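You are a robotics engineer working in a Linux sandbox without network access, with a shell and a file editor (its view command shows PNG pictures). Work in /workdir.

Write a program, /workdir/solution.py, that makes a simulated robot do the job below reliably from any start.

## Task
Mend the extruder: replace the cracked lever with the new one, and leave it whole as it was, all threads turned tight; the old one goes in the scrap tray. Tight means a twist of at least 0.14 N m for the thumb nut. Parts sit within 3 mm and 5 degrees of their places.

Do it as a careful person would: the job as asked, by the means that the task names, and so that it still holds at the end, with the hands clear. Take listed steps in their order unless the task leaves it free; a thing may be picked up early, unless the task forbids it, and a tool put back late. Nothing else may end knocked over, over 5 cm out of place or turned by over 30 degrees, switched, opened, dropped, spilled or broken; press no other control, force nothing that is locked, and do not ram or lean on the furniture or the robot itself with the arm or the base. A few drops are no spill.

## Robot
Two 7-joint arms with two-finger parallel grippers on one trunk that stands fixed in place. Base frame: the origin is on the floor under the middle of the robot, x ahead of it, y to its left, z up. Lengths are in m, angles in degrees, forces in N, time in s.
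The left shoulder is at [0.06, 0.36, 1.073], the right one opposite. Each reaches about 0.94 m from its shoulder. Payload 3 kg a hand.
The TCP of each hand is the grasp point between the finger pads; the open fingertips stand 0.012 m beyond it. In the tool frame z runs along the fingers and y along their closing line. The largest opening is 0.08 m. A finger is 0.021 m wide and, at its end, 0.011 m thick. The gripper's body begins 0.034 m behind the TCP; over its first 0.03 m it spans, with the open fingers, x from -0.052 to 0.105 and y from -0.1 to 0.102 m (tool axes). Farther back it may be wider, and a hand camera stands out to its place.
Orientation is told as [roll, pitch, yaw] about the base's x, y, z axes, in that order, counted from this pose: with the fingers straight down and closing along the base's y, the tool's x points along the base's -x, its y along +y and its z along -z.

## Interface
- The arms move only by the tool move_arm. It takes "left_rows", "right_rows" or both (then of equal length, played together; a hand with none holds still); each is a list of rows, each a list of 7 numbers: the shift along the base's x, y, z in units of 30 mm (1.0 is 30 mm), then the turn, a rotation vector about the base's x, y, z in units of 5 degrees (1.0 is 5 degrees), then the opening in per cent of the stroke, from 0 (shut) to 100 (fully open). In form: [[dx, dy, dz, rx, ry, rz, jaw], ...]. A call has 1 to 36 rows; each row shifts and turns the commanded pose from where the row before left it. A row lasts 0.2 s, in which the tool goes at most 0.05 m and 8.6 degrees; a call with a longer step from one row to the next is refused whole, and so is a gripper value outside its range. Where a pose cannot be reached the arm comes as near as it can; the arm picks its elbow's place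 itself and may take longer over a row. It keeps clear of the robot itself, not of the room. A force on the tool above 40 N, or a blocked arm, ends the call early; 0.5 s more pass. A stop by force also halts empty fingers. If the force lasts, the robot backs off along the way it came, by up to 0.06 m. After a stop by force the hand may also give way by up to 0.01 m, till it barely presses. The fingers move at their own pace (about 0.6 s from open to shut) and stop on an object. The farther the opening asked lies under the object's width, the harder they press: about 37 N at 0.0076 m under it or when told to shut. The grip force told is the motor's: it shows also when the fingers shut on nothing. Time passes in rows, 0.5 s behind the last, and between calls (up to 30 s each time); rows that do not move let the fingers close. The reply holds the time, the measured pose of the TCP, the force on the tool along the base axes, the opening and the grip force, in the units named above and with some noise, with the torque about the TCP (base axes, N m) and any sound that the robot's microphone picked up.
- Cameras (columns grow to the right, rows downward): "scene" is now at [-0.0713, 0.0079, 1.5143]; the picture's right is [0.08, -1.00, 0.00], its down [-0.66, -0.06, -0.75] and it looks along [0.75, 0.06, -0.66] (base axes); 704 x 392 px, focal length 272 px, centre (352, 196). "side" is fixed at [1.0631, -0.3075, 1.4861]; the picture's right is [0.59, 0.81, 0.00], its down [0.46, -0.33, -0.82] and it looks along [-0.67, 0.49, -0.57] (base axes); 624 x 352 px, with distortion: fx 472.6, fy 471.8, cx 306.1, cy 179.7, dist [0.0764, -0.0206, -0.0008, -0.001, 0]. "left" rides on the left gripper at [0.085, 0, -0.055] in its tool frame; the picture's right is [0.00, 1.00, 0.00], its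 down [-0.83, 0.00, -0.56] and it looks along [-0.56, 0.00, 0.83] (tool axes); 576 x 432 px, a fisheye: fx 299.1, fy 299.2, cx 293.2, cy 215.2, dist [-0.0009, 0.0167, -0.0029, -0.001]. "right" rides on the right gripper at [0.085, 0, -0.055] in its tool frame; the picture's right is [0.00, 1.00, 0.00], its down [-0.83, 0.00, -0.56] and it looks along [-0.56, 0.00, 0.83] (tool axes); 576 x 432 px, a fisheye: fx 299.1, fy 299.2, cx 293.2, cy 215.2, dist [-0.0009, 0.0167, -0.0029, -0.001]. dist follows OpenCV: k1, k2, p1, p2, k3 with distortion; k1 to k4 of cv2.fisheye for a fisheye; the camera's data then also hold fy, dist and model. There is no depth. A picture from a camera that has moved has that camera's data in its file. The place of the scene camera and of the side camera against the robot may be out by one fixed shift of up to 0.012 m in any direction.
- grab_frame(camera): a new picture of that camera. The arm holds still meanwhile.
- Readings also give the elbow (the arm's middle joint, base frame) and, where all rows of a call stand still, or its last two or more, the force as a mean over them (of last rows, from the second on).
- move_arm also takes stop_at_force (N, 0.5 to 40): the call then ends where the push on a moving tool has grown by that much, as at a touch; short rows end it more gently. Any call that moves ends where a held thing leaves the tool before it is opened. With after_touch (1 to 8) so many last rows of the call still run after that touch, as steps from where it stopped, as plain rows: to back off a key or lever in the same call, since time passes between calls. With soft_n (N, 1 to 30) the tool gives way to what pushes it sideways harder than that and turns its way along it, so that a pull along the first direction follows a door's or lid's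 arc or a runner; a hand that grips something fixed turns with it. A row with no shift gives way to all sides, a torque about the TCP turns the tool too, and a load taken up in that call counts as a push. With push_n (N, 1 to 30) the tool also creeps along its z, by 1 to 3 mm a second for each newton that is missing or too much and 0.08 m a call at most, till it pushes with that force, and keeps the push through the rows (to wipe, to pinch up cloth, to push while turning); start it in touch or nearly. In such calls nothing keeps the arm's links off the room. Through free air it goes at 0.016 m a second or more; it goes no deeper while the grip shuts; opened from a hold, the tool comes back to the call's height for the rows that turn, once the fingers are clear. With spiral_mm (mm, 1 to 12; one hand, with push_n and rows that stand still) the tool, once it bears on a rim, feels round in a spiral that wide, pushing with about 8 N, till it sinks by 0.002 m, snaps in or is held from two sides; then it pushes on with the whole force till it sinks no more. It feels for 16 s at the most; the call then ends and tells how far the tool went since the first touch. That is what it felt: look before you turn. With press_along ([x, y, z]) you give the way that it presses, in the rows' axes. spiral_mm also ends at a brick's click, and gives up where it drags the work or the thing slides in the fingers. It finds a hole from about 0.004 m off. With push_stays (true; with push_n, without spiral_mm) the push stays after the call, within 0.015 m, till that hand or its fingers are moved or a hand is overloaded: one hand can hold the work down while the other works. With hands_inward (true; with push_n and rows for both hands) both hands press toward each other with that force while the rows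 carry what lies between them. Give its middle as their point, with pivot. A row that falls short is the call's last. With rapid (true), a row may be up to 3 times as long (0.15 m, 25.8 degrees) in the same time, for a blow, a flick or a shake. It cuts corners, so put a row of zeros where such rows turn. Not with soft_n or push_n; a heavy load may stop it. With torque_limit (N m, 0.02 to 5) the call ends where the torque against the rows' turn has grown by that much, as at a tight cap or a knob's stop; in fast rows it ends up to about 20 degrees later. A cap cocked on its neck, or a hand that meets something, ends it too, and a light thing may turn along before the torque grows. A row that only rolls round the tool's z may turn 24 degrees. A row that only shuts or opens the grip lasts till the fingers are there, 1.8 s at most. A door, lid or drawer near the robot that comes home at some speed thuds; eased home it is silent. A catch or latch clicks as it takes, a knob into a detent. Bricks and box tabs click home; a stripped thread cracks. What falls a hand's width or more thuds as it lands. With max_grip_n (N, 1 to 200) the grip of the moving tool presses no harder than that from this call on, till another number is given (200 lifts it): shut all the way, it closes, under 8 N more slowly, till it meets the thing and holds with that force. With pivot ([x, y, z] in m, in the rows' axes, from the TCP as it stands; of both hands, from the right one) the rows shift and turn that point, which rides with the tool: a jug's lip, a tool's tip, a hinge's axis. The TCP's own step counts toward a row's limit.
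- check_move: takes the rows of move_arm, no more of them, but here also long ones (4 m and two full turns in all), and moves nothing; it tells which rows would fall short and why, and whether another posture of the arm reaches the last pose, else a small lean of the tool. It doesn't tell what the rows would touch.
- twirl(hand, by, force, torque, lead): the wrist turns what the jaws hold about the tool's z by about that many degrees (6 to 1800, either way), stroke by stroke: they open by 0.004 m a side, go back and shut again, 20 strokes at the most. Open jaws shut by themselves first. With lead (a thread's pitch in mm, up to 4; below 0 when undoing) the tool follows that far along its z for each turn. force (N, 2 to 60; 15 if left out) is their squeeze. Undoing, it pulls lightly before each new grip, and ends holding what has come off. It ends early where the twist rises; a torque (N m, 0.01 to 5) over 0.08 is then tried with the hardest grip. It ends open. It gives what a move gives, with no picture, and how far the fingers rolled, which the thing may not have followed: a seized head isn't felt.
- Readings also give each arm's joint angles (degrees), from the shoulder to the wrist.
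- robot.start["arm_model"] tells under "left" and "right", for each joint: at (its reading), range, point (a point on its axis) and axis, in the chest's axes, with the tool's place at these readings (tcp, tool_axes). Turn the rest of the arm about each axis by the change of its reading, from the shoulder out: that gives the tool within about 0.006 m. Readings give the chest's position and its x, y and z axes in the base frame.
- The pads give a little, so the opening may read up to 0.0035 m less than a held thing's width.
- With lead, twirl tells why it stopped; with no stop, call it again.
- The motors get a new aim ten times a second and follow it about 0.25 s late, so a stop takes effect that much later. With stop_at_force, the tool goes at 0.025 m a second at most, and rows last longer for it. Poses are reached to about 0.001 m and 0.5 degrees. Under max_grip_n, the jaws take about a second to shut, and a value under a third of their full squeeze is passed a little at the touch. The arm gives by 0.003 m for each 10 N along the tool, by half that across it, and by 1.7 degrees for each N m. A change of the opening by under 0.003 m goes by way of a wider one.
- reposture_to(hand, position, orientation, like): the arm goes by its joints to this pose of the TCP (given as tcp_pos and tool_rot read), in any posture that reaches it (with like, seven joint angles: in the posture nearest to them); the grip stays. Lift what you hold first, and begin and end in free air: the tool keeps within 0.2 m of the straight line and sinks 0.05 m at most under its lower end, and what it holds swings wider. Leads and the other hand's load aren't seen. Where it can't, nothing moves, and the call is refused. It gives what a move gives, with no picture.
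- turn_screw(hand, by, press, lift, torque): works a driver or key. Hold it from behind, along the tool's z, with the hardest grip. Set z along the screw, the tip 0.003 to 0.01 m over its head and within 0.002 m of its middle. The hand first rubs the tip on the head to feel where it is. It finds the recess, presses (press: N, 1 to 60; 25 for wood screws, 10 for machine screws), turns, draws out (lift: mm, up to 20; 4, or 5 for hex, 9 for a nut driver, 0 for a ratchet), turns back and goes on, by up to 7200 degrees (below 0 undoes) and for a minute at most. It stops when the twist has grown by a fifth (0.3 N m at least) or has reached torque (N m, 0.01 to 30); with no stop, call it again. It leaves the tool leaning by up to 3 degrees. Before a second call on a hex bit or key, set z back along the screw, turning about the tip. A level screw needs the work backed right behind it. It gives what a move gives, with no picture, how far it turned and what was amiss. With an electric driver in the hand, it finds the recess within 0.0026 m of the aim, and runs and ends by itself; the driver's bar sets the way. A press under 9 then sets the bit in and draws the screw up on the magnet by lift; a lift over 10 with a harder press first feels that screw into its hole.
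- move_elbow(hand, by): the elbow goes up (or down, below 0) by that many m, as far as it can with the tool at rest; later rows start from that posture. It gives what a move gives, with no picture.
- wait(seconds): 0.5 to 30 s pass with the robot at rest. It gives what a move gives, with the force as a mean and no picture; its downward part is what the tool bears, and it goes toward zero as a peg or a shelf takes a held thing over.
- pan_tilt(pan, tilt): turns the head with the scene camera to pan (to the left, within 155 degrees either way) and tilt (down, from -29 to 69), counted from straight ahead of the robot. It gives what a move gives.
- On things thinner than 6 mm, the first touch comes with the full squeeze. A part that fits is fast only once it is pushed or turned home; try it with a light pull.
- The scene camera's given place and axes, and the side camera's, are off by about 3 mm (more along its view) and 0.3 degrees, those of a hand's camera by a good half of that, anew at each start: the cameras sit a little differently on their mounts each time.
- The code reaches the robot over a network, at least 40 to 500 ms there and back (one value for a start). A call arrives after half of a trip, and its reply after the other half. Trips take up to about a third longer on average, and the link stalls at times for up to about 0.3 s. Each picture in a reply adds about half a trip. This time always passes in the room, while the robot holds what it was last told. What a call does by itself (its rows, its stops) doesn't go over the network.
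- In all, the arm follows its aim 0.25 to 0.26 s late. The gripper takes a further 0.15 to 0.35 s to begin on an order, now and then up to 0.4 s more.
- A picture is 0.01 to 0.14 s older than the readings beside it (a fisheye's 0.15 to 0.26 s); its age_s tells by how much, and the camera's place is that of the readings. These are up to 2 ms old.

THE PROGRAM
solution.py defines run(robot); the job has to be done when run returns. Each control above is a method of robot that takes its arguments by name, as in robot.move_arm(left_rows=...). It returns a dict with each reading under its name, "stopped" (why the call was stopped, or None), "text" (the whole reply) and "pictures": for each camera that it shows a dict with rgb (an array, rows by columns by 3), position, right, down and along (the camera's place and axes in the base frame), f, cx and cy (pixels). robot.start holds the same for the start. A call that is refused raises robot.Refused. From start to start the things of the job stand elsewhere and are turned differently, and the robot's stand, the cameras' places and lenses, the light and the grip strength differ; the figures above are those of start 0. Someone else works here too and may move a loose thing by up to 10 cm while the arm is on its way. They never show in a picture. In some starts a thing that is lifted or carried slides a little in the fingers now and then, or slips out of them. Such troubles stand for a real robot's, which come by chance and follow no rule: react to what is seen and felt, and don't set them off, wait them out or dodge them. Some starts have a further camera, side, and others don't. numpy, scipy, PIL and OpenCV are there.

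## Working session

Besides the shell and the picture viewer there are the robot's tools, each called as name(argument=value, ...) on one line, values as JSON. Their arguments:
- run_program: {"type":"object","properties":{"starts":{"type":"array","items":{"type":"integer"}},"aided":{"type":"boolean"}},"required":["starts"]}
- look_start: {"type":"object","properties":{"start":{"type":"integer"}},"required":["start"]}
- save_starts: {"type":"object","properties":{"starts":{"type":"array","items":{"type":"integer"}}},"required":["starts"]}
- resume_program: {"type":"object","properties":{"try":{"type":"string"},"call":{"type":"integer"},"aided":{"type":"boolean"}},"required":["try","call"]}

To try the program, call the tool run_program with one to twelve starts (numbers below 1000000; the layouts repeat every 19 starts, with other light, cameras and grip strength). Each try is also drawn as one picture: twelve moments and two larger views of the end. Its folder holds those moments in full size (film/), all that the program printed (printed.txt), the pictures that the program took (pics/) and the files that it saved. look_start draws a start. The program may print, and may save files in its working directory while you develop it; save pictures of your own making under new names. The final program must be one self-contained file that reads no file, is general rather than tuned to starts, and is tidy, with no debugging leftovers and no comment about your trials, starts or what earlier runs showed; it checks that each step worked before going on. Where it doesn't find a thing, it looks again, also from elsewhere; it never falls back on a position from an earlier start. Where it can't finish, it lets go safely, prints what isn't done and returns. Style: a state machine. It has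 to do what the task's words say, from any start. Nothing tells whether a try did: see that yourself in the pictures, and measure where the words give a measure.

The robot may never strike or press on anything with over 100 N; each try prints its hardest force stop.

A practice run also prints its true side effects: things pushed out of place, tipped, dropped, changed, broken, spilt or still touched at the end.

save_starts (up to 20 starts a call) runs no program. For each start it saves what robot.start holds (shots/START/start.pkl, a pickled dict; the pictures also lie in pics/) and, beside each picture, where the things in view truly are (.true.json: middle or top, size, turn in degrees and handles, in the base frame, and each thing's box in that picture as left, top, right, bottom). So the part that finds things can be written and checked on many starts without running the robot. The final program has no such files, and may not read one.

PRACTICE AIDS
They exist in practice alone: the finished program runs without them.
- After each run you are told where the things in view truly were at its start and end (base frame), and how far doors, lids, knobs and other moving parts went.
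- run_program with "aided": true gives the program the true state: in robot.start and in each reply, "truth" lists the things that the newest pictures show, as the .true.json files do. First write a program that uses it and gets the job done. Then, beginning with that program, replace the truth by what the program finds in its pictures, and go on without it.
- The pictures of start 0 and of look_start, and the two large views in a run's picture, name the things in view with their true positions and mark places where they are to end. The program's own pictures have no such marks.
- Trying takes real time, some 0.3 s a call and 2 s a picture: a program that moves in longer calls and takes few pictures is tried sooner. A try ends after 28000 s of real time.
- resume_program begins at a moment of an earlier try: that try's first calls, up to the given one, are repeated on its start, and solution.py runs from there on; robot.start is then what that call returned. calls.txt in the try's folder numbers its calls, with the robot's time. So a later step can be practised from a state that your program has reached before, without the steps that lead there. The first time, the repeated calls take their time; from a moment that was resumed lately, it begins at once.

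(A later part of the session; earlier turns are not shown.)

```bash
cd /workdir; cat src/50_bench.py
```

```text
# ---------------------------------------------------------------------------
# What is known of the bench
# ---------------------------------------------------------------------------

# A handle is a place to grip, in the part's axes and in mm: its middle, the closing line, the width
# along it, how far below the middle the fingertips may go, and how far closing may swing the part round.
Handle = collections.namedtuple("Handle", "point across width depth cost swing", defaults=(0, 0))
X, Y = np.eye(3)[:2]

NUT_HANDLES = [Handle((0, 0, 6), (math.sin(turn), math.cos(turn), 0), 19.5, 4) for turn in np.arange(5) * np.pi / 5]
NUT_HANDLES += [Handle((0, 0, 6), X, 19.5, 4, 2.5)]
COVER_HANDLES = [Handle((0, 14, 11.4), Y, 11.6, 3.4), Handle((0, 14, 11.4), X, 35.6, 3.4, 4)]
COVER_HANDLES += [Handle((along, 0, 3), apply(pose(turn=(tipped, 0, 0)), Y), 55.7, 10, 8 + abs(along) / 25)
                  for along in (0, -22, 22) for tipped in (0, COVER_TIPS)]
LEVER_HANDLES = [Handle((along, 0, 6), across, width, 5, cost, swing)
                 for along, cost, swing in ((72.5, 0, 30), (78, 0.6, 15), (60, 0.3, 45), (50, 0.3, 60), (39, 0.3, 30))
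                 for across, width in ((Y, 10.9), (UP, 12))]
LEVER_HANDLES += [Handle((21, -3.1, 6), Y, 17, 5, 2), Handle((0, 0, 6), Y, 14.6, 5, 3), Handle((0, 0, 6), UP, 12, 5, 3)]

# A nut that is set down on its rim, so rolled, tips upright, or from its top onto its side.
TIPPING_UPRIGHT, TIPPING_OVER = (30, -30, 42, -42), (100, -100, 112, -112)

# How far off a guess may be, in mm and degrees, for a part that lies flat and for one that may lean.
LYING, ASKEW = (4, 4, 0.3, 0.3, 0.3, 5), (5, 5, 5, 10, 10, 8)

# A fit of this quality is believed; one of this quality leaves no room for a better one.
SURE, PLAIN = 0.58, 0.72
SEARCH_RADIUS = 0.28


class Part:
    """A loose thing: it rests somewhere, sits in its seat or is in a hand."""

    def __init__(self, name, shape, area, seats=(), handles=(), rolls=(0,), period=360, key=(0, 0, 0), entry=0):
        self.name, self.shape, self.colour, self.area = name, shape, shape[0].colour, area * MM ** 2
        self.seats, self.handles, self.rolls, self.period = seats, handles, rolls, period
        self.key, self.entry = np.array(key) * MM, entry * MM
        self.middle = middle_of(shape)
        self.rest = self.seat = self.arm = self.held = self.width = None
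        self.lost, self.turned, self.tight, self.mishaps = True, 0.0, False, collections.Counter()

    @property
    def place(self):
        return self.arm.tool @ self.held if self.arm else self.rest

    @property
    def centre(self):
        return apply(self.place, self.middle)

    def yaws(self, roll):
        """Yaws at which the part, so rolled, looks different."""
        period = max(self.period, 180) if roll % 180 else self.period
        return np.linspace(0, period, max(4, period // 10), endpoint=False)

    def roll_at(self, place):
        """The roll into which the part would settle from a place."""
        return max(self.rolls, key=lambda roll: place[2, :3] @ pose(turn=(roll, 0, 0))[2, :3])

    def lies_at(self, place, seat=None):
        self.rest, self.seat, self.arm, self.lost = place, seat, None, False

    def goes_into(self, arm, held, width):
        self.arm, self.held, self.width, self.seat, self.lost, self.tight = arm, held, width, None, False, False

    def lose(self):
        self.rest, self.seat, self.arm, self.lost = self.place, None, None, True


class Bench:
    """The extruder, the loose things and the bare wood between them."""

    def __init__(self, extruder):
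        self.nuts = [Part("thumb nut", NUT, 340, NUT_SEATS, NUT_HANDLES, (0, 180, 90, -90), 36, entry=5.5)
                     for _ in STUDS]
        self.cover = Part("cover", COVER, 4900, [COVER_SEAT], COVER_HANDLES, (0, 180 - COVER_TIPS),
                          key=(0, STUDS[0][1], 0), entry=11.5)
        self.old_lever, self.new_lever = (
            Part(name, shape, 1200, [LEVER_SEAT], LEVER_HANDLES, rolls=(0, 180, -90), entry=13)
            for name, shape in (("cracked lever", OLD_LEVER), ("new lever", NEW_LEVER)))
        self.tray = Part("scrap tray", TRAY, 10000, period=180)
        self.parts = [*self.nuts, self.cover, self.old_lever, self.new_lever, self.tray]
        for part, seat in zip(self.parts, (*NUT_SEATS, COVER_SEAT, LEVER_SEAT)):
            part.seat = seat
        self.put_extruder(extruder)
        self.map = Sheet(extruder[:3, 3], 0.3, 0.004)
        self.seen = np.zeros((self.map.count, self.map.count))
        self.showed = {colour: self.seen.copy() for colour in ("wood", *(part.colour for part in self.parts))}

    def put_extruder(self, place):
        self.extruder, self.level = place, place[2, 3]
        for part in self.parts:
            if part.seat:
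                part.lies_at(self.seat_place(part.seat), part.seat)

    def seat_place(self, seat):
        return self.extruder @ flat(*np.array(seat) * MM)

    def in_seat(self, seat):
        return next((part for part in self.parts if part.seat == seat), None)

    def open_seats(self, part):
        return [seat for seat in part.seats if self.in_seat(seat) in (None, part)]

    def seat_at(self, part, place):
        """The seat in which a part sits if it is at this place, or None. A loose nut may sit high."""
        play, marks = THREAD_LENGTH * (part in self.nuts and not part.tight), [part.key, part.middle]
        for seat in self.open_seats(part):
            off = apply(place, marks) - apply(self.seat_place(seat), marks)
            off[:, 2] -= np.clip(off[:, 2], 0, play)
            if np.linalg.norm(off, axis=1).max() < 2.5 * MM and lean_of(place) < 4:
                return seat
        return None

    def is_aside(self, part):
        """True if a part is known to lie on the bench, off the extruder."""
        return not (part.arm or part.lost) and part.centre[2] < self.level + 0.025

    def scene(self, *without):
        return [(FRAME, self.extruder)] + [(TRAY_WALLS if part is self.tray else part.shape, part.place)
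                                           for part in self.parts if not part.lost and part not in without]

    def solid_points(self, *without):
        """Points on the edges of all that a hand could run into."""
        return np.vstack([apply(place, piece.edges[0]) for shape, place in self.scene(*without) for piece in shape])

    def floor_at(self, point):
        in_tray = not self.tray.lost and (np.abs(apply(inverse(self.tray.place), point)[:2]) < TRAY_HALF).all()
        return self.level + TRAY_FLOOR * in_tray

    def settled(self, part, place):
        """The place tipped into the nearest stable posture, and down on the floor if that is near."""
        centre, up = apply(place, part.middle), place[:3, :3] @ pose(turn=(part.roll_at(place), 0, 0))[2, :3]
        place = about(centre, unit(np.cross(up, UP)) * math.degrees(math.acos(min(up[2], 1)))) @ place
        height = apply(place, corners_of(part.shape))[:, 2].min() - self.floor_at(centre)
        return raised(place, -height * (height < 4.5 * MM))

    def may_lie_at(self, part, place):
        """False for a place that is far off, inside a known thing, or has had the part's colour all along."""
        centre = apply(place, [part.middle])
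        if part is not self.tray and part.rest is not None and np.linalg.norm(centre - part.centre) > 0.03:
            share = cv2.blur(self.showed[part.colour] / np.maximum(self.seen, 1), (3, 3))
            if self.map.read(share, centre[None])[0, 0] > 0.35:
                return False
        depth = min(piece.distance(apply(inverse(at), centre))[0] for shape, at in self.scene(part) for piece in shape)
        return depth > -2.5 * MM and apart(flat(*centre[0]), self.extruder) < SEARCH_RADIUS

    def candidates(self, part, picture):
        """The places at which a picture may show a part lying flat, the likeliest first."""
        scene, fits = self.scene(part), []
        sheet = Sheet((*picture.camera[:2, 3], self.level + 1.5 * part.middle[2]), 0.4, 0.002)
        for patch, roll in itertools.product(patches(picture, part.colour, sheet, part.area, scene, 3)[:5], part.rolls):
            floor = self.level if part is self.tray else self.floor_at(patch)
            for guess in likely_places(picture, part.colour, part.shape, lying(part.shape, roll), patch, floor,
                                       part.yaws(roll), scene, 2):
                fits.append(fit([picture], part.shape, guess, scene, (5, 5, 0.3, 0, 0, 8), reaches=(5, 3, 2)))
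        return [entry.place for entry in best_first(fits, 0.25) if self.may_lie_at(part, entry.place)]

    def suspects(self, part, pictures, floor):
        """The places at which pictures from several sides of a point may show a part, however it lies."""
        scene = self.scene(part)
        guesses = [place for picture in pictures for place in self.candidates(part, picture)[:3]]
        guesses += [self.seat_place(seat) for seat in self.open_seats(part)]
        fits = [fit(pictures, part.shape, guess, scene, LYING) for guess in guesses]
        if not best_first(fits, PLAIN):
            guesses += [part.rest] * (part.rest is not None)
            middles = lumps(pictures, part.colour, floor, part.area * 0.02, scene)[:3]
            for middle, roll in itertools.product(middles, part.rolls):
                guesses += likely_poses(pictures, part.colour, part.shape, middle, roll, part.yaws(roll))
            fits += [fit(pictures, part.shape, guess, scene, ASKEW) for guess in guesses]
        return [entry.place for entry in best_first(fits, 0.4) if self.may_lie_at(part, entry.place)]

    def note_colours(self, picture):
        """Maps the colours that a picture shows between the known things."""
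        rows, columns = np.indices(self.seen.shape)
        steep = unit(picture.camera[:3, 3] - self.map.point(columns, rows))[..., 2] > 0.5
        shown = steep * (1 - self.map.hidden(picture, self.scene()))
        self.seen += shown * self.map.throw(picture, np.ones_like(picture.valid))
        for colour, layer in self.showed.items():
            layer += shown * self.map.throw(picture, picture.share[colour])

    def rule_out(self, point):
        cv2.circle(self.showed["wood"], np.round(self.map.cells(point)).astype(int).tolist(), 6, 0, -1)

    def clearance(self, part):
        """A map of the distance to all that is not bare wood, this part aside."""
        taken = self.showed["wood"] < 0.7 * np.maximum(self.seen, 0.5)
        taken = cv2.blur(taken.astype(np.float32), (3, 3)) > 0.45
        taken[[0, -1]] = taken[:, [0, -1]] = True
        for shape, place in self.scene(part):
            outline = self.map.cells(apply(place, corners_of(shape)))
            taken |= cv2.fillConvexPoly(np.zeros_like(self.seen), cv2.convexHull(outline.round().astype(np.int32)), 1) > 0
        return cv2.distanceTransform((~taken).astype(np.uint8), cv2.DIST_L2, 5) * self.map.cell

    def free_places(self, part, arms, postures=None):
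        """Places on bare wood where these arms may set a part down, upright or in these postures, with costs."""
        clearance = self.clearance(part)
        spots = self.map.point(*np.indices(clearance.shape)[:, ::4, ::4].reshape(2, -1))
        away = np.linalg.norm((spots - self.extruder[:3, 3])[:, :2], axis=1)
        stretch = np.min([np.linalg.norm((spots - arm.shoulder)[:, :2], axis=1) for arm in arms], 0)
        places = []
        for yaw, posture in itertools.product(range(0, 360, 30), postures or [lying(part.shape, 0)]):
            posture = flat(0, 0, 0, yaw) @ posture
            outline = apply(posture, np.vstack([piece.edges[0][::9] for piece in part.shape]))
            room = self.map.read(clearance, spots[:, None] + np.vstack([outline, outline / 2])).min(1)
            costs = 10 * away + 4 * ramp(-room, -0.045, -0.012) + 5 * ramp(stretch, 0.7, 0.86) + lean_of(posture) / 10
            places += [(costs[index], flat(*spots[index, :2], self.level) @ posture)
                       for index in np.nonzero((room > 0.012) & (away > 0.08))[0]]
        places.sort(key=lambda entry: entry[0])
        return places[:400] + places[400::5]

    def places_in_tray(self):
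        """Places for the cracked lever on the tray's floor, with their costs."""
        lever = self.old_lever
        posture = lying(lever.shape[1:2], lever.roll_at(lever.place))
        posture[:3, 3] += 3.7 * MM * posture[:3, 0]
        return [(abs(turn) / 15, self.tray.place @ flat(0, aside * MM, TRAY_FLOOR, turn) @ half_turn @ posture)
                for half_turn in (np.eye(4), flat(0, 0, 0, 180))
                for turn, aside in ((0, 0), (-12, 7), (-12, -7), (12, 7), (12, -7), (-24, 10), (-24, -10), (24, 10), (24, -10))]

    def in_tray(self, part):
        if part.arm or part.lost or self.tray.lost:
            return False
        corners = apply(inverse(self.tray.place) @ part.place, corners_of(part.shape))
        return bool((np.abs(corners[:, :2]) < TRAY_HALF).all())


# ---------------------------------------------------------------------------
# Choosing an arm, a grip and a place
# ---------------------------------------------------------------------------

HOVER, TRAVEL_HEIGHT = 0.028, 0.125
FINGERTIP = np.array([(x, y, 12) for x in (-10.5, 10.5) for y in (-1, 1)]) * MM

RELEASE = 6 * MM
MEETING_HEIGHT, DRAG = 0.09, 0.03
CARRY_HEIGHT, CARRY_MARGIN, CARRY_STEP = 0.03, 0.01, 0.018

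# The hand may pitch about its closing line. Closing may also roll a lever a little.
PITCHES, SKEWS = (0, 8, -8, 15, -15, 22, -22, 30, -30, 38), (0, 10, -10)

# The fingertips go at least this far beyond a handle's middle.
LEAST_DEPTH = 1 * MM

# `tool` is the tool's pose in the part's axes as it closes, `held` the part's in the tool's once it has.
Grip = collections.namedtuple("Grip", "cost tool held width opening handle", defaults=(None, None))
Move = collections.namedtuple("Move", "arm grip place")


def grips_of(part, up, askew):
    """The ways to take a part in whose axes this way is up."""
    grips, up = [], unit(np.array(up))
    for (number, handle), side in itertools.product(enumerate(part.handles), (1, -1)):
        across, point = side * np.array(handle.across), np.array(handle.point) * MM
        if abs(across @ up) > 0.72 or any(0 < piece.entry(point, up[None])[0] < np.inf for piece in part.shape):
            continue
        along, face = unit(across * (across @ up) - up), unit(UP - across * across[2]) * np.sign(up[2])
        floors = [(up, ((point - corners_of(part.shape)) @ up).max() - 0.5 * MM),
                  (face, handle.depth * MM) if face @ up > 0.75 else (-along, 1.5 * handle.depth * MM)]
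        square = np.eye(4)
        square[:3] = np.c_[np.cross(across, along), across, along, point]
        askews = itertools.product(SKEWS, range(-handle.swing, handle.swing + 1, 15))
        for (skew, swing), pitch in itertools.product(askews if askew and handle.swing else [(0, 0)], PITCHES):
            swung, pitched = about(point, skew * square[:3, 0] + swing * up) @ square, pose(turn=(0, pitch, 0))
            slant = math.radians(abs(swing))
            opening = (handle.width + 21 * math.sin(slant)) / math.cos(slant) + 11 + abs(skew) / 3
            tips = apply(pitched, FINGERTIP * (1, opening / 2 + 13.5, 1))
            ahead = min(((tips @ swung[:3, :3].T @ normal).min() + depth) / -(normal @ swung[:3, 2])
                        for normal, depth in floors)
            tool = flat(0, 0, max(ahead, LEAST_DEPTH - tips[:, 2].max())) @ pitched
            camera_at_tail = part.handles is LEVER_HANDLES and square[0, 0] > 0
            cost = handle.cost + 10 * abs(across @ up) + 0.5 * camera_at_tail
            cost += 0.8 * (abs(pitch) / 15) ** 1.2 + abs(skew) / 2 + abs(swing) / 10
            grips.append(Grip(cost, swung @ tool, inverse(square @ tool), handle.width * MM, opening * MM, number))
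    return grips


def hand_shape(*gaps):
    return HAND_BODY + finger_shape(*[round(gap / MM) for gap in gaps])


def can_share(first, second):
    """True if two hands can have these grips on one part at once, each leaning no more than it can."""
    offset = first.held @ second.tool
    pairs = itertools.product(*[hand_shape(grip.width, grip.width + 2 * RELEASE) for grip in (first, second)])
    return -0.55 < offset[2, 2] < 0.3 and all(own.room_to(other, offset) > 6 * MM for own, other in pairs)


class Planner:
    """Plans the moves of one part on the bench as it is now."""

    def __init__(self, bench, part, arms):
        """`arms` tells what it costs to use each arm."""
        self.bench, self.part, self.arms = bench, part, arms
        self.solid, self.clearance = bench.solid_points(part), bench.clearance(part)

    def is_clear(self, shape, place, margin, lowest):
        """True if a shape can come straight down to a place."""
        if apply(place, corners_of(shape))[:, 2].min() < self.bench.level + lowest:
            return False
        points, down = apply(inverse(place), self.solid), -place[None, 2, :3]
        return all(piece.entry(points, down, margin).min() == np.inf for piece in shape)

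    def hand_is_clear(self, tool, width, opening, lowest=-3 * MM):
        return (self.is_clear(HAND_BODY, tool, 4 * MM, 6 * MM)
                and self.is_clear(finger_shape(round(width / MM), round(opening / MM)), tool, 0.5 * MM, lowest))

    def can_take(self, place, grip):
        swung = place @ grip.tool @ grip.held
        if not self.hand_is_clear(place @ grip.tool, grip.width, grip.opening, -0.7 * MM):
            return False
        if np.allclose(swung, place):
            return True
        own = apply(inverse(grip.tool), corners_of(self.part.shape))
        return (self.is_clear(self.part.shape, swung, 3 * MM, -np.inf)
                and all(finger.distance(own).min() > 1.5 * MM for finger in finger_shape(round(grip.opening / MM))))

    def strain(self, arm, tools):
        """The strain at tool poses or at the hovering poses above them, whichever is worse."""
        return np.maximum(arm.strain(tools), arm.strain(raised(tools, HOVER)))

    def free_places(self, postures=None):
        return self.bench.free_places(self.part, [self.part.arm] if self.part.arm else self.arms, postures)

    def holds(self, start):
        """The arms and grips that could take the part at the start, with their costs; None is where it is now."""
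        part = self.part
        if start is None and part.arm:
            return [(0, part.arm, Grip(0, None, part.held, part.width))]
        askew = start is None
        start = part.place if start is None else start
        grips, holds = grips_of(part, tuple(start[2, :3].round(2)), askew), []
        for arm, cost in self.arms.items() if grips else ():
            strains = self.strain(arm, start @ np.array([grip.tool for grip in grips]))
            holds += [(cost + grip.cost + strain + 2 * part.mishaps[grip.handle], arm, grip)
                      for grip, strain in zip(grips, strains) if strain < np.inf]
        return sorted(holds, key=lambda hold: hold[0])

    def moves(self, goals, start=None, most_lean=50):
        """The moves to any of the goals with their costs, the cheapest first."""
        places, extras = np.array([place for _, place in goals]), np.array([cost for cost, _ in goals])
        taken_at, waiting, order = self.part.place if start is None else start, [], itertools.count()
        for cost, arm, grip in self.holds(start) + [(np.inf, None, None)] if goals else ():
            while waiting and waiting[0][0] <= cost + extras.min():
                total, _, move = heapq.heappop(waiting)
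                if self.hand_is_clear(move.place @ inverse(move.grip.held), move.grip.width, move.grip.width + RELEASE):
                    yield total, move
            if arm and (grip.tool is None or self.can_take(taken_at, grip)):
                tools = places @ inverse(grip.held)
                totals = cost + extras + self.strain(arm, tools)
                for index in np.nonzero((totals < np.inf) & (-tools[:, 2, 2] > math.cos(math.radians(most_lean))))[0]:
                    heapq.heappush(waiting, (totals[index], next(order), Move(arm, grip, places[index])))

    def direct(self, goals, start=None, most_lean=50):
        return next(self.moves(goals, start, most_lean), (np.inf, None))

    def stopover(self, goals, most_lean=50, postures=None):
        """The best move to a free place from which the part can go on to a goal, with the cost of both."""
        best, tried = (np.inf, None), set()
        for total, move in self.moves(self.free_places(postures)):
            if total >= best[0] or len(tried) >= (40 if best[1] else 200):
                break
            if move.place.tobytes() not in tried:
                tried.add(move.place.tobytes())
                total += self.direct(goals, move.place, most_lean)[0]
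                best = min(best, (total, move), key=lambda entry: entry[0])
        return best

    def tipping(self):
        """The next move towards setting a nut down on its rim, so that it tips and lies better than it does."""
        shape, roll = self.part.shape, self.part.roll_at(self.part.place)
        if self.part not in self.bench.nuts or roll == 0:
            return None
        goals = self.free_places([lying(shape, each) for each in (TIPPING_OVER if roll == 180 else TIPPING_UPRIGHT)])
        return self.direct(goals)[1] or self.stopover(goals[::7], postures=[lying(shape, roll)])[1]

    def as_held(self):
        """The best move that brings the load or the fingertips down on bare wood with the hand upright."""
        part = self.part
        posture = standing(part.shape, FINGERS_DOWN @ part.held)
        sunk = -apply(posture @ inverse(part.held), FINGERTIP)[:, 2].min()
        return self.direct(self.free_places([raised(posture, max(sunk, 0))]))[1]

    def hand_over(self, arms):
        """The moves of two arms by which one passes the part to the other, which can set it down upright."""
        part = self.part
        seconds = [grip for grip in sorted(grips_of(part, tuple(UP), False), key=lambda grip: grip.cost)
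                   if abs(grip.tool[2, 1]) < 0.1 and apply(grip.tool, corners_of(HAND_BODY))[:, 2].min() > 6 * MM]
        spots = np.array([place[:3, 3] for _, place in self.bench.free_places(part, arms)[::40]])
        for _, giver, first in self.holds(None) if len(spots) else ():
            if first.tool is None or self.can_take(part.place, first):
                taker = next(arm for arm in arms if arm is not giver)
                for second in filter(functools.partial(can_share, first), seconds):
                    place = self.meeting_place(spots, giver, inverse(first.held), taker, second.tool)
                    if place is not None:
                        return Move(giver, first, place), Move(taker, second, place)
        return None

    def meeting_place(self, spots, giver, first, taker, second):
        """The part's place over one of the spots at which two hands, so set in its axes, meet most easily."""
        across, up = unit(first[:3, 2] - second[:3, 2]), -unit(first[:3, 2] + second[:3, 2])
        level = inverse(np.r_[np.c_[across, np.cross(up, across), up, first[:3, 3]], [[0, 0, 0, 1]]])
        hanging = min(apply(level @ tool, corners_of(HAND_BODY))[:, 2].min() for tool in (first, second))
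        places = np.array([flat(x, y, self.bench.level + MEETING_HEIGHT - hanging, yaw - 90 * giver.sense) @ level
                           for x, y, _ in spots for yaw in (0, -20, 20)])
        strains = giver.strain(places @ first) + taker.strain(places @ second)
        return places[strains.argmin()] if strains.min() < 1.5 else None

    def drag(self):
        """An arm, a pose with the shut fingertips on the part, and the shift that draws it into the open."""
        part, options = self.part, []
        back = inverse(part.place)
        outline = apply(part.place, np.vstack([piece.edges[0][::5] for piece in part.shape]))
        for way, aside in itertools.product(np.c_[disc(0, 0, 1, 12), np.zeros(12)], (0, 0.004, 0.008, 0.016)):
            above = part.centre + aside * way + UP
            drop = min(piece.entry(apply(back, above), -back[None, :3, 2], 4 * MM)[0] for piece in part.shape)
            room = self.bench.map.read(self.clearance, outline + np.array([[way], [2 * way]]) * DRAG).mean()
            for yaw, pitch in itertools.product(range(0, 360, 30), (0, 25, 40)) if drop < np.inf else ():
                tip = flat(*above - drop * UP, yaw) @ FINGERS_DOWN @ pose(turn=(0, pitch, 0))
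                tool = tip @ flat(0.0105 * (pitch > 0), 0, -0.012)
                options += [(cost / 4 + arm.strain(tool) + 100 * (aside - room) + pitch / 25, arm, tool, DRAG * way)
                            for arm, cost in self.arms.items()]
        for cost, arm, tool, shift in sorted(options, key=lambda option: option[0]):
            poses = raised(tool, -4 * MM), flat(*shift) @ tool
            if cost < np.inf and all(self.hand_is_clear(stage, 0, 0) for stage in poses):
                return arm, tool, shift
        return None

    def lowest_pose(self, tool):
        """The pose above or below this one at which the hand and its load just clear all things."""
        part, rooms = self.part, []
        for shape, place in ((hand_shape(part.width), tool), (part.shape, tool @ part.held)):
            back = inverse(place)
            below = apply(back, self.solid[::2] - UP)
            rooms += [piece.entry(below, back[None, :3, 2], CARRY_MARGIN).min() - 1 for piece in shape]
            rooms.append(apply(place, corners_of(shape))[:, 2].min() - self.bench.level - CARRY_HEIGHT)
        return raised(tool, -min(rooms))

    def carrying_path(self, target):
        """The way to a tool pose that keeps the load low and turns it where it would come to least harm."""
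        arm, centre = self.part.arm, apply(self.part.held, self.part.middle)
        start, end = apply(arm.tool, centre), apply(target, centre)
        spots = np.linspace(start, end, math.ceil(np.linalg.norm((end - start)[:2]) / CARRY_STEP) + 1)
        turns, top = arm.path_to(target, np.inf), max(arm.tool[2, 3], target[2, 3])

        @functools.lru_cache(maxsize=None)
        def lowest(spot, turn):
            tool = flat(*spots[spot] - apply(turns[turn], centre)) @ turns[turn]
            return self.lowest_pose(arm.within_reach(raised(tool, top - tool[2, 3])))

        def turning_at(halt):
            steps = [(spot, 0) for spot in range(halt)] + [(halt, turn) for turn in range(len(turns))]
            steps += [(spot, len(turns) - 1) for spot in range(halt + 1, len(spots))]
            return np.array([lowest(*step) for step in steps])

        def risk(tools):
            centres = (tools @ flat(*centre))[:, :3, 3]
            crowded = ramp(-self.bench.map.read(self.clearance, centres[None])[0], -0.06, 0)
            return ((centres[:, 2] - self.bench.level) * (1 + crowded) + np.isinf(arm.strain(tools))).sum()

        halts = {round(share * (len(spots) - 1)) for share in np.linspace(0, 1, 5)}
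        tools = min(map(turning_at, halts), key=risk)
        heights = ndimage.maximum_filter1d(np.r_[arm.tool[2, 3], tools[:, 2, 3], target[2, 3]], 3)[1:-1]
        tools[:, 2, 3] = np.minimum(np.maximum.accumulate(heights), np.maximum.accumulate(heights[::-1])[::-1])
        path = [arm.tool]
        for tool in [*tools, target]:
            rise = tool[2, 3] - path[-1][2, 3]
            count = math.ceil(abs(rise) / CARRY_STEP)
            path += [raised(path[-1] if rise > 0 else raised(tool, -rise), rise * step / count) for step in range(1, count)]
            path.append(tool)
        return path
```

```bash
cd /workdir; cat src/60_worker.py
```

```text
# ---------------------------------------------------------------------------
# Looking, taking, putting and turning
# ---------------------------------------------------------------------------

GUARD, TOUCH = 6.0, 2.0

# The views for calibrating: the wrist's angle, the tool's lean and the cover's distance beyond the TCP.
CLOSE_VIEWS = ((-160, (0, 0, 0), 0.058), (-105, (20, 0, 0), 0.08), (-50, (0, 20, 0), 0.07),
               (5, (-20, 0, 0), 0.08), (55, (0, 0, 0), 0.058))

# A nut looks nearly the same either way up; it is taken for upside down only if that fits clearly better.
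UPRIGHT_BONUS = 0.07

NUT_GRIP, NUT_WIDTH, NUT_OPENING = 14 * MM, 19.5 * MM, 25.5 * MM
LONGEST_STROKE, RUNNING_SQUEEZE = 290, 18
SEATING_TWIST, WANTED_TWIST = 0.1, 0.24


class Worker:
    """The two arms at the bench. One works at a time while the other stands aside."""

    def __init__(self, robot):
        self.arms = [Arm(robot, side) for side in ("left", "right")]
        self.arm = self.bench = None
        self.failures = collections.Counter()

    @property
    def load(self):
        return next((part for part in self.bench.parts if part.arm), None) if self.bench else None

    # -- Getting about --------------------------------------------------------

    def use(self, arm):
        if arm is not self.arm:
            self.rise()
            for other in self.arms:
                if other is not arm:
                    other.park()
            self.arm = arm
        if self.bench and not arm.calibrated:
            self.calibrate()

    def arm_costs(self, part):
        if self.load:
            return {self.arm: 0}
        return {arm: 0.7 * (arm is not self.arm) + 0.7 * (not arm.calibrated) + self.failures[arm, part]
                for arm in self.arms}

    def clear_height(self, tool):
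        """The TCP's height at which a hand so turned passes over the extruder with its load."""
        hanging = apply(tool, corners_of(hand_shape(self.arm.opening)))
        if self.load:
            hanging = np.vstack([hanging, apply(tool @ self.load.held, corners_of(self.load.shape))])
        return self.bench.level + TRAVEL_HEIGHT + max(0, tool[2, 3] - hanging[:, 2].min() - 0.02)

    def rise(self, height=0):
        if self.arm and self.bench:
            here = self.arm.tool
            missing = max(height, self.clear_height(here)) - here[2, 3]
            if missing > 4 * MM:
                self.arm.go(self.arm.within_reach(raised(here, missing)))

    def travel(self, target):
        """Goes up, across and down to a pose."""
        arm, height = self.arm, self.clear_height(target)
        if apart(arm.tool, target) > 0.012 or angle_between(arm.tool, target) > 12:
            self.rise(height)
            arm.raise_elbow()
            arm.go(arm.within_reach(raised(target, max(0, height - target[2, 3]))))
            if target[2, 3] >= height:
                return
        arm.go(target, step=0.015, stop_at_force=2 * GUARD)

    def carry(self, part, target):
        """Takes the tool with its load to a pose, no higher than it must go."""
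        arm = self.arm
        for _ in range(3):
            arm.raise_elbow()
            arm.follow(Planner(self.bench, part, {}).carrying_path(target))
            if arm.is_at(target):
                return
        raise Setback(f"the {arm.side} arm did not arrive")

    # -- Looking --------------------------------------------------------------

    def viewpoint(self, arm, point, offset, lean=(0, 0, 0), wrist=None):
        """The easiest tool pose that has a point at about this offset from the TCP, and its cost."""
        offsets = np.array(offset) - [(0, 0, 0), (0.06, 0, 0), (0.12, 0, 0)]
        tools = np.array([[flat(*point, yaw) @ FINGERS_DOWN @ pose(turn=lean) @ flat(*-offset)
                           for yaw in range(0, 360, 10)] for offset in offsets])
        costs = arm.strain(tools) + np.abs(arm.posture(tools)[0] - (arm.wrist if wrist is None else wrist)) / 90
        costs += [[0], [3], [6]]
        return costs.min(), tools.reshape(-1, 4, 4)[costs.argmin()]

    def view(self, point, offset, lean=(0, 0, 0), wrist=None):
        """A picture of a point by the working arm, or None if it can't get there."""
        cost, tool = self.viewpoint(self.arm, point, np.add(offset, (0, 0.07 * bool(self.load), 0)), lean, wrist)
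        if cost == np.inf:
            return None
        if not self.load:
            self.arm.opening = STROKE
        self.travel(tool)
        return self.arm.look()

    def view_by_any_arm(self, point, offset, wrist=None):
        costs = self.arm_costs(None)
        self.use(min(costs, key=lambda arm: 3 * costs[arm] + self.viewpoint(arm, point, offset)[0]))
        return self.view(point, offset, wrist=wrist)

    def calibrate(self):
        """Finds the working arm's camera mount, and the extruder's exact place, from views all round it."""
        arm, bench = self.arm, self.bench
        top = apply(bench.extruder, (0, 0, 0.07))
        views = CLOSE_VIEWS if arm.wrist < WRIST_MIDDLE else CLOSE_VIEWS[::-1]
        pictures = [self.view(top, (0.02, 0, distance), lean, wrist) for wrist, lean, distance in views]
        pictures = [picture for picture in pictures if picture]
        shape = FRAME + [piece.shifted(*part.seat) for part in bench.parts if part.seat for piece in part.shape]
        known = any(other.calibrated for other in self.arms)
        found = calibrate(arm, pictures, shape, bench.extruder, 0.3 if known else 6) if len(pictures) > 2 else NO_FIT
        if found.quality < SURE:
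            raise Setback(f"the {arm.side} camera does not show the extruder clearly")
        arm.calibrated = True
        bench.put_extruder(found.place)

    def survey(self):
        """Looks at the bench from three sides for the loose things and for bare wood."""
        bench = self.bench
        pictures = self.views_round(bench.extruder[:3, 3], (-0.02, 0, 0.23), 3)
        for part in bench.parts:
            if part.lost:
                guesses = [place for picture in pictures for place in bench.candidates(part, picture)[:2]]
                self.recognise(part, pictures, guesses)
        for picture in pictures:
            bench.note_colours(picture)

    def recognise(self, part, pictures, guesses, spread=LYING, least=SURE):
        """Takes the best of the guesses as the part's place if the pictures bear it out."""
        def fitted(guess):
            ways_up = [guess, guess @ NUT_TURNED_OVER] if part in self.bench.nuts else [guess]
            return max((fit(pictures, part.shape, place, self.bench.scene(part), spread) for place in ways_up),
                       key=lambda entry: entry.quality + UPRIGHT_BONUS * entry.place[2, 2])

        fits = best_first(map(fitted, guesses), least)
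        if fits:
            part.lies_at(fits[0].place, self.bench.seat_at(part, fits[0].place))
        return bool(fits)

    def sight(self, part, picture):
        """Looks for a part where it was, then in all of a close picture. It is lost if it isn't there."""
        if not self.recognise(part, [picture], [part.place]):
            part.lose()
            near = [place for place in self.bench.candidates(part, picture) if apart(place, picture.camera) < 0.17]
            self.recognise(part, [picture], near[:3])
        return not part.lost

    def views_round(self, point, offset, count):
        """Pictures of a point from several sides."""
        wrists = WRIST_MIDDLE + np.linspace(-1, 1, count) * (20 + 30 * count)
        wrists = wrists if self.arm.wrist < WRIST_MIDDLE else wrists[::-1]
        return list(filter(None, [self.view_by_any_arm(point, offset, wrist) for wrist in wrists]))

    def hunt(self, part):
        """Looks for a lost part from place to place and checks each likely one from close by."""
        bench = self.bench
        last = bench.extruder[:3, 3] if part.rest is None else np.r_[part.centre[:2], bench.level]
        around = [apply(bench.extruder, (*spot, 0)) for spot in disc(0, 0, 0.14, 4)]
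        for spot in [last] + sorted(around, key=lambda spot: np.linalg.norm(spot - last)):
            pictures = self.views_round(spot, (0, 0, 0.2), 3)
            suspects = bench.suspects(part, pictures, spot) if pictures else []
            for _ in range(2):
                if suspects:
                    point = apply(suspects[0], part.middle)
                    near = [place for place in suspects if np.linalg.norm(apply(place, part.middle) - point) < 0.02]
                    suspects = [place for place in suspects if np.linalg.norm(apply(place, part.middle) - point) >= 0.02]
                    close = self.views_round(point, (0.04, 0, 0.11), 2)
                    if close and self.examine(part, close, near):
                        return
        raise Setback(f"the {part.name} is nowhere to be seen")

    def examine(self, part, pictures, guesses):
        """Recognises a part as lying flat near one of the guesses, unless it clearly leans."""
        scene = self.bench.scene(part)
        leaning = best_first((fit(pictures, part.shape, guess, scene, ASKEW) for guess in guesses), SURE)[:2]
        level = [self.bench.settled(part, place) for place in guesses + [entry.place for entry in leaning]]
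        least = max([SURE] + [entry.quality - 0.08 for entry in leaning])
        return (self.recognise(part, pictures, level, LYING, min(least, PLAIN + 0.1))
                or self.recognise(part, pictures, [entry.place for entry in leaning], ASKEW))

    def check_hold(self, part):
        """Feels and looks how a part sits in the fingers. Gives the picture."""
        arm = self.arm
        picture = arm.look()
        if not arm.holds(part.width):
            raise Setback(f"the {part.name} has slipped out")

        def fitted(slide, spread):
            return fit([picture], part.shape, arm.tool @ slide @ part.held, self.bench.scene(part), spread,
                       arm.tool, (10, 6, 3, 2, 2))

        best = fitted(np.eye(4), (3, 0.3, 0.5, 0.3, 0.5, 0.5))
        for pitch in (0, 10, -10, 25, -25, 45, -45):
            slid = fitted(pose(turn=(0, pitch, 0)), (4, 0.3, 4, 0.5, 6, 0.7))
            best = slid if slid.quality > best.quality + 0.15 else best
            if best.quality > SURE:
                break
        if best.quality > 0.4:
            part.held = inverse(arm.tool) @ best.place
        return picture

    # -- Taking and putting ---------------------------------------------------

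    def take(self, part, move):
        """Looks at a part from just above and lifts it, unless it no longer lies as planned."""
        self.use(move.arm)
        arm, grip, planned = self.arm, move.grip, part.place
        arm.opening = grip.opening
        self.travel(raised(planned @ grip.tool, HOVER))
        if not self.sight(part, arm.look()):
            raise Setback(f"the {part.name} is not where it was")
        target = part.place @ grip.tool
        if apart(target, planned @ grip.tool) > 6 * MM or angle_between(planned, part.place) > 10:
            return
        if apart(target, arm.tool) > 1.5 * MM or angle_between(target, arm.tool) > 2:
            arm.go(raised(target, HOVER))
        seat = part.seat
        part.lose()  # If the next moves fail they may have shifted it.
        part.mishaps[grip.handle] += 1
        arm.go(target, step=0.005, stop_at_force=GUARD)
        arm.align((0, 0, 0), target[:3, 3], 0.6 * MM)
        ahead, _, below = apply(inverse(arm.tool), target[:3, 3])
        arm.set_fingers(0)
        if not arm.holds(grip.width):
            arm.set_fingers(grip.opening)
            raise Setback(f"the fingers missed the {part.name}")
        part.mishaps[grip.handle] -= 1
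        part.goes_into(arm, flat(ahead, 0, below) @ grip.held, grip.width)
        if arm.shift(0.02 * UP, step=0.003 if seat else 0.005, stop_at_force=2 * GUARD):
            if arm.holds(part.width):
                arm.shift((target[2, 3] - arm.tool[2, 3]) * UP, step=0.002, stop_at_force=GUARD)
                self.let_go(part, part.place, self.bench.seat_at(part, part.place))
            raise Setback(f"the {part.name} did not come up")

    def let_go(self, part, place, seat=None):
        """Opens the fingers and rises to where the camera shows the part well."""
        self.arm.set_fingers(part.width + RELEASE)
        part.lies_at(place, seat)
        self.arm.shift(HOVER * UP, step=0.008)

    def hover(self, part, place, height):
        """Carries a part to above a place and looks at it there. Gives no picture if it has slid by much."""
        planned = part.held
        self.carry(part, raised(place, height) @ inverse(planned))
        picture = self.check_hold(part)
        slid = np.linalg.norm((inverse(planned) - inverse(part.held))[:3, 3])
        return picture if slid < 2.5 * MM and angle_between(planned, part.held) < 4 else None

    def height_over(self, part, place):
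        return (apply(part.place, part.key) - apply(place, part.key))[2]

    def sink(self, part, place, depth=1.2 * MM):
        """Lowers a part till it is that near its place or gets no further. True if it is all but there."""
        before, height, touched = np.inf, self.height_over(part, place), True
        while touched and depth < height < before - 0.7 * MM:
            touched = self.arm.shift(-(height + 2 * MM) * UP, step=1.2 * MM, stop_at_force=TOUCH)
            before, height = height, self.height_over(part, place)
        if not self.arm.holds(part.width):
            raise Setback(f"the {part.name} has slipped out")
        return height < depth + 2.3 * MM

    def put(self, part, place):
        """Sets a hovering part down and sees that it lies there."""
        arm = self.arm
        arm.play(arm.path_to(raised(place, 5 * MM) @ inverse(part.held), 0.004), stop_at_force=TOUCH)
        if not self.sink(part, place):
            self.check_hold(part)
            if not self.sink(part, place) and self.height_over(part, place) > 7 * MM:
                self.bench.rule_out(part.centre)
                raise Setback(f"the {part.name} does not come to rest there")
        floor = flat(*part.centre[:2], self.bench.floor_at(part.centre), yaw_of(place))
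        self.let_go(part, floor @ lying(part.shape, part.roll_at(place)))
        self.sight(part, arm.look())

    def lay_down(self, part, place):
        """Lowers the load till something touches and lets go, however it then lies."""
        self.carry(part, raised(place, 0.025) @ inverse(part.held))
        self.arm.shift(-0.04 * UP, step=1.2 * MM, stop_at_force=TOUCH)
        self.let_go(part, part.place)
        part.lose()

    def centre_over(self, part, place):
        """Brings a part to just over its pins."""
        self.arm.go(raised(place, part.entry + 3 * MM) @ inverse(part.held), step=0.004, stop_at_force=GUARD)
        self.arm.align(apply(part.held, part.key), apply(place, part.key), 0.6 * MM)

    def insert(self, part, seat):
        """Feels a hovering part onto its pins, lets go and sees that it sits."""
        arm, place = self.arm, self.bench.seat_place(seat)
        for _ in range(4):
            self.centre_over(part, place)
            if not self.sink(part, place):
                arm.feel_round()
                self.sink(part, place)
            self.check_hold(part)
            if self.height_over(part, place) < 3.5 * MM:
                self.let_go(part, place, seat)
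                if not self.sits(part, [arm.look()]):
                    part.lose()
                    raise Setback(f"the {part.name} is not in its seat")
                return
            arm.shift((part.entry + 4 * MM - self.height_over(part, place)) * UP, step=0.004)
        raise Setback(f"the {part.name} does not go onto its pins")

    def sits(self, part, pictures):
        """True if the pictures show a part in the seat where it should be."""
        found = fit(pictures, part.shape, part.place, self.bench.scene(part), (2, 2, 2, 2, 2, 3))
        return found.quality > SURE - 0.1 and self.bench.seat_at(part, found.place) == part.seat

    # -- Righting what has fallen badly ---------------------------------------

    def hand_over(self, part, take):
        """Passes a hovering part to the other hand."""
        giver, taker, grip = self.arm, take.arm, take.grip
        try:
            taker.opening = grip.opening
            taker.go(part.place @ grip.tool @ flat(0, 0, -HOVER))
            pictures = [giver.look(), taker.look()]
            found = fit(pictures, part.shape, part.place, [(each.fingers, each.tool) for each in pictures], ASKEW)
            target = (found.place if found.quality > SURE else part.place) @ grip.tool
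            taker.go(target @ flat(0, 0, -HOVER))
            taker.go(target, step=0.005, stop_at_force=GUARD)
            taker.set_fingers(0)
            if not taker.holds(grip.width):
                raise Setback(f"the fingers missed the {part.name}")
            part.goes_into(taker, grip.held, grip.width)
            self.arm = taker
        finally:
            idle = giver if self.arm is taker else taker
            idle.set_fingers(min(idle.gap + 2 * RELEASE, STROKE))
            idle.shift(-2 * HOVER * idle.tool[:3, 2])
            idle.park()

    def drag(self, part, arm, tool, shift):
        """Draws a part along under the shut fingertips and sees where it has got to."""
        self.use(arm)
        arm.opening = 0
        self.travel(raised(tool, 0.008))
        arm.shift(-0.02 * UP, step=1.5 * MM, stop_at_force=TOUCH)
        arm.shift(shift, step=0.003, push_n=4)
        arm.shift(HOVER * UP)
        part.lies_at(flat(*shift) @ part.place)
        part.lose()

    # -- Turning nuts ---------------------------------------------------------

    def reach_for_nut(self, nut, way):
        """Brings the open fingers round a nut on its stud, square to its flats and wound up for a stroke."""
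        seat = self.bench.seat_place(nut.seat)
        tools = nut.place @ np.array([flat(0, 0, NUT_GRIP, yaw) for yaw in range(0, 360, 36)]) @ FINGERS_DOWN
        costs = self.arm_costs(nut)
        self.use(min(costs, key=lambda arm: costs[arm] + np.sort(arm.strain(raised(tools, 0.04)))[3]))
        arm = self.arm
        tool = tools[np.argmin(arm.strain(tools) + way * arm.sense * arm.posture(tools)[0] / 50)]
        tool[:2, 3] = seat[:2, 3]
        arm.opening = NUT_OPENING + 2 * MM
        self.travel(raised(tool, 0.018))
        arm.align((0, 0, 0), seat[:3, 3], 1 * MM)
        arm.go(tool, step=0.005, stop_at_force=GUARD)

    def regrip(self, nut, way, squeeze=200, stroke=LONGEST_STROKE):
        """Opens, winds back by whole flats till there is room for a stroke, and grips the nut again."""
        arm = self.arm
        if arm.opening < NUT_OPENING:
            arm.set_fingers(NUT_OPENING)
        flats = min(arm.room(-way) // 36, math.ceil((stroke - arm.room(way)) / 36))
        if flats > 0 and arm.roll(-way * 36 * flats):
            raise Setback(arm.reply["stopped"])
        risen = np.clip(nut.turned / 360 * LEAD, 0, THREAD_LENGTH)
        error = self.bench.seat_place(nut.seat)[:3, 3] + (NUT_GRIP + risen) * UP - arm.tool[:3, 3]
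        if np.linalg.norm(error) > 0.8 * MM:
            arm.shift(error)
        arm.set_fingers(0, squeeze)
        if not arm.holds(NUT_WIDTH):
            arm.set_fingers(NUT_OPENING)
            raise Setback("the fingers missed the thumb nut")

    def stroke(self, nut, way, **options):
        """Turns a nut as far as the wrist goes. True if something stopped it."""
        before = self.arm.wrist
        stopped = self.arm.roll(way * min(self.arm.room(way), LONGEST_STROKE), **options)
        nut.turned += way * abs(self.arm.wrist - before)
        return stopped

    def unscrew(self, nut):
        """Turns a nut under a light pull till it comes off its stud."""
        self.reach_for_nut(nut, 1)
        arm, seat = self.arm, self.bench.seat_place(nut.seat)
        for _ in range(10):
            self.regrip(nut, 1)
            grip_height = arm.tool[2, 3] - seat[2, 3] - min(nut.turned / 360 * LEAD, THREAD_LENGTH)
            arm.shift(1.5 * MM * UP)
            self.stroke(nut, 1, rest=3)
            if not arm.reply["stopped"] and arm.reading("mean force")[2] < -2:
                arm.shift(-0.9 * MM * UP)
            elif not arm.is_held_back():
                break
        else:
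            arm.set_fingers(NUT_OPENING)
            raise Setback("the thumb nut does not come off")
        nut.goes_into(arm, inverse(flat(0, 0, grip_height) @ FINGERS_DOWN), NUT_WIDTH)

    def start_thread(self, nut, seat):
        """Turns a hovering nut onto a stud till the thread holds against a pull."""
        arm, axis = self.arm, self.bench.seat_place(seat)[:3, 3]
        for _ in range(4):
            arm.roll(arm.room(1), STEEPEST_TURN, nut.place[:3, 3])
            place = flat(*axis, yaw_of(nut.place))
            self.centre_over(nut, place)
            self.sink(nut, place, THREAD_LENGTH + 1 * MM)
            arm.shift(-0.8 * MM * UP)
            nut.turned = THREAD_LENGTH / LEAD * 360
            self.stroke(nut, -1, step=STEEPEST_TURN, axis=nut.place[:3, 3], torque_limit=2 * SEATING_TWIST)
            if arm.is_held_back() and arm.holds(nut.width):
                arm.set_fingers(NUT_OPENING)
                nut.lies_at(flat(*axis, yaw_of(nut.place)), seat)
                return
            self.check_hold(nut)
        raise Setback("the thumb nut does not take its thread")

    def twist_home(self, nut):
        """Turns a nut on in small steps with the hardest grip. True once two steps in a row took enough twist."""
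        self.regrip(nut, -1, stroke=90)
        twists = [0]
        while len(twists) < 9:
            self.arm.roll(-7)
            twists.append(self.arm.reading("torque")[2])
            if np.mean(twists[-2:]) >= WANTED_TWIST and min(twists[-2:]) > SEATING_TWIST:
                return True
        return False

    def tighten(self, nut):
        """Runs a nut down with a light grip till it meets its seat, then twists it home."""
        arm = self.arm
        if apart(arm.tool, nut.place) > 2 * MM or arm.tool[2, 3] - nut.place[2, 3] > 0.02 or arm.tool[2, 2] > -0.9997:
            self.reach_for_nut(nut, -1)
            arm = self.arm
        for _ in range(10):
            self.regrip(nut, -1, RUNNING_SQUEEZE)
            if self.stroke(nut, -1, torque_limit=SEATING_TWIST) and self.twist_home(nut):
                nut.tight, nut.turned = True, 0
                break
        nut.rest = flat(*nut.rest[:3, 3], lean_and_yaw(arm.tool)[1])
        arm.set_fingers(NUT_OPENING)
        arm.shift(HOVER * UP, step=0.008)
        if not nut.tight:
            raise Setback("the thumb nut does not get tight")
```

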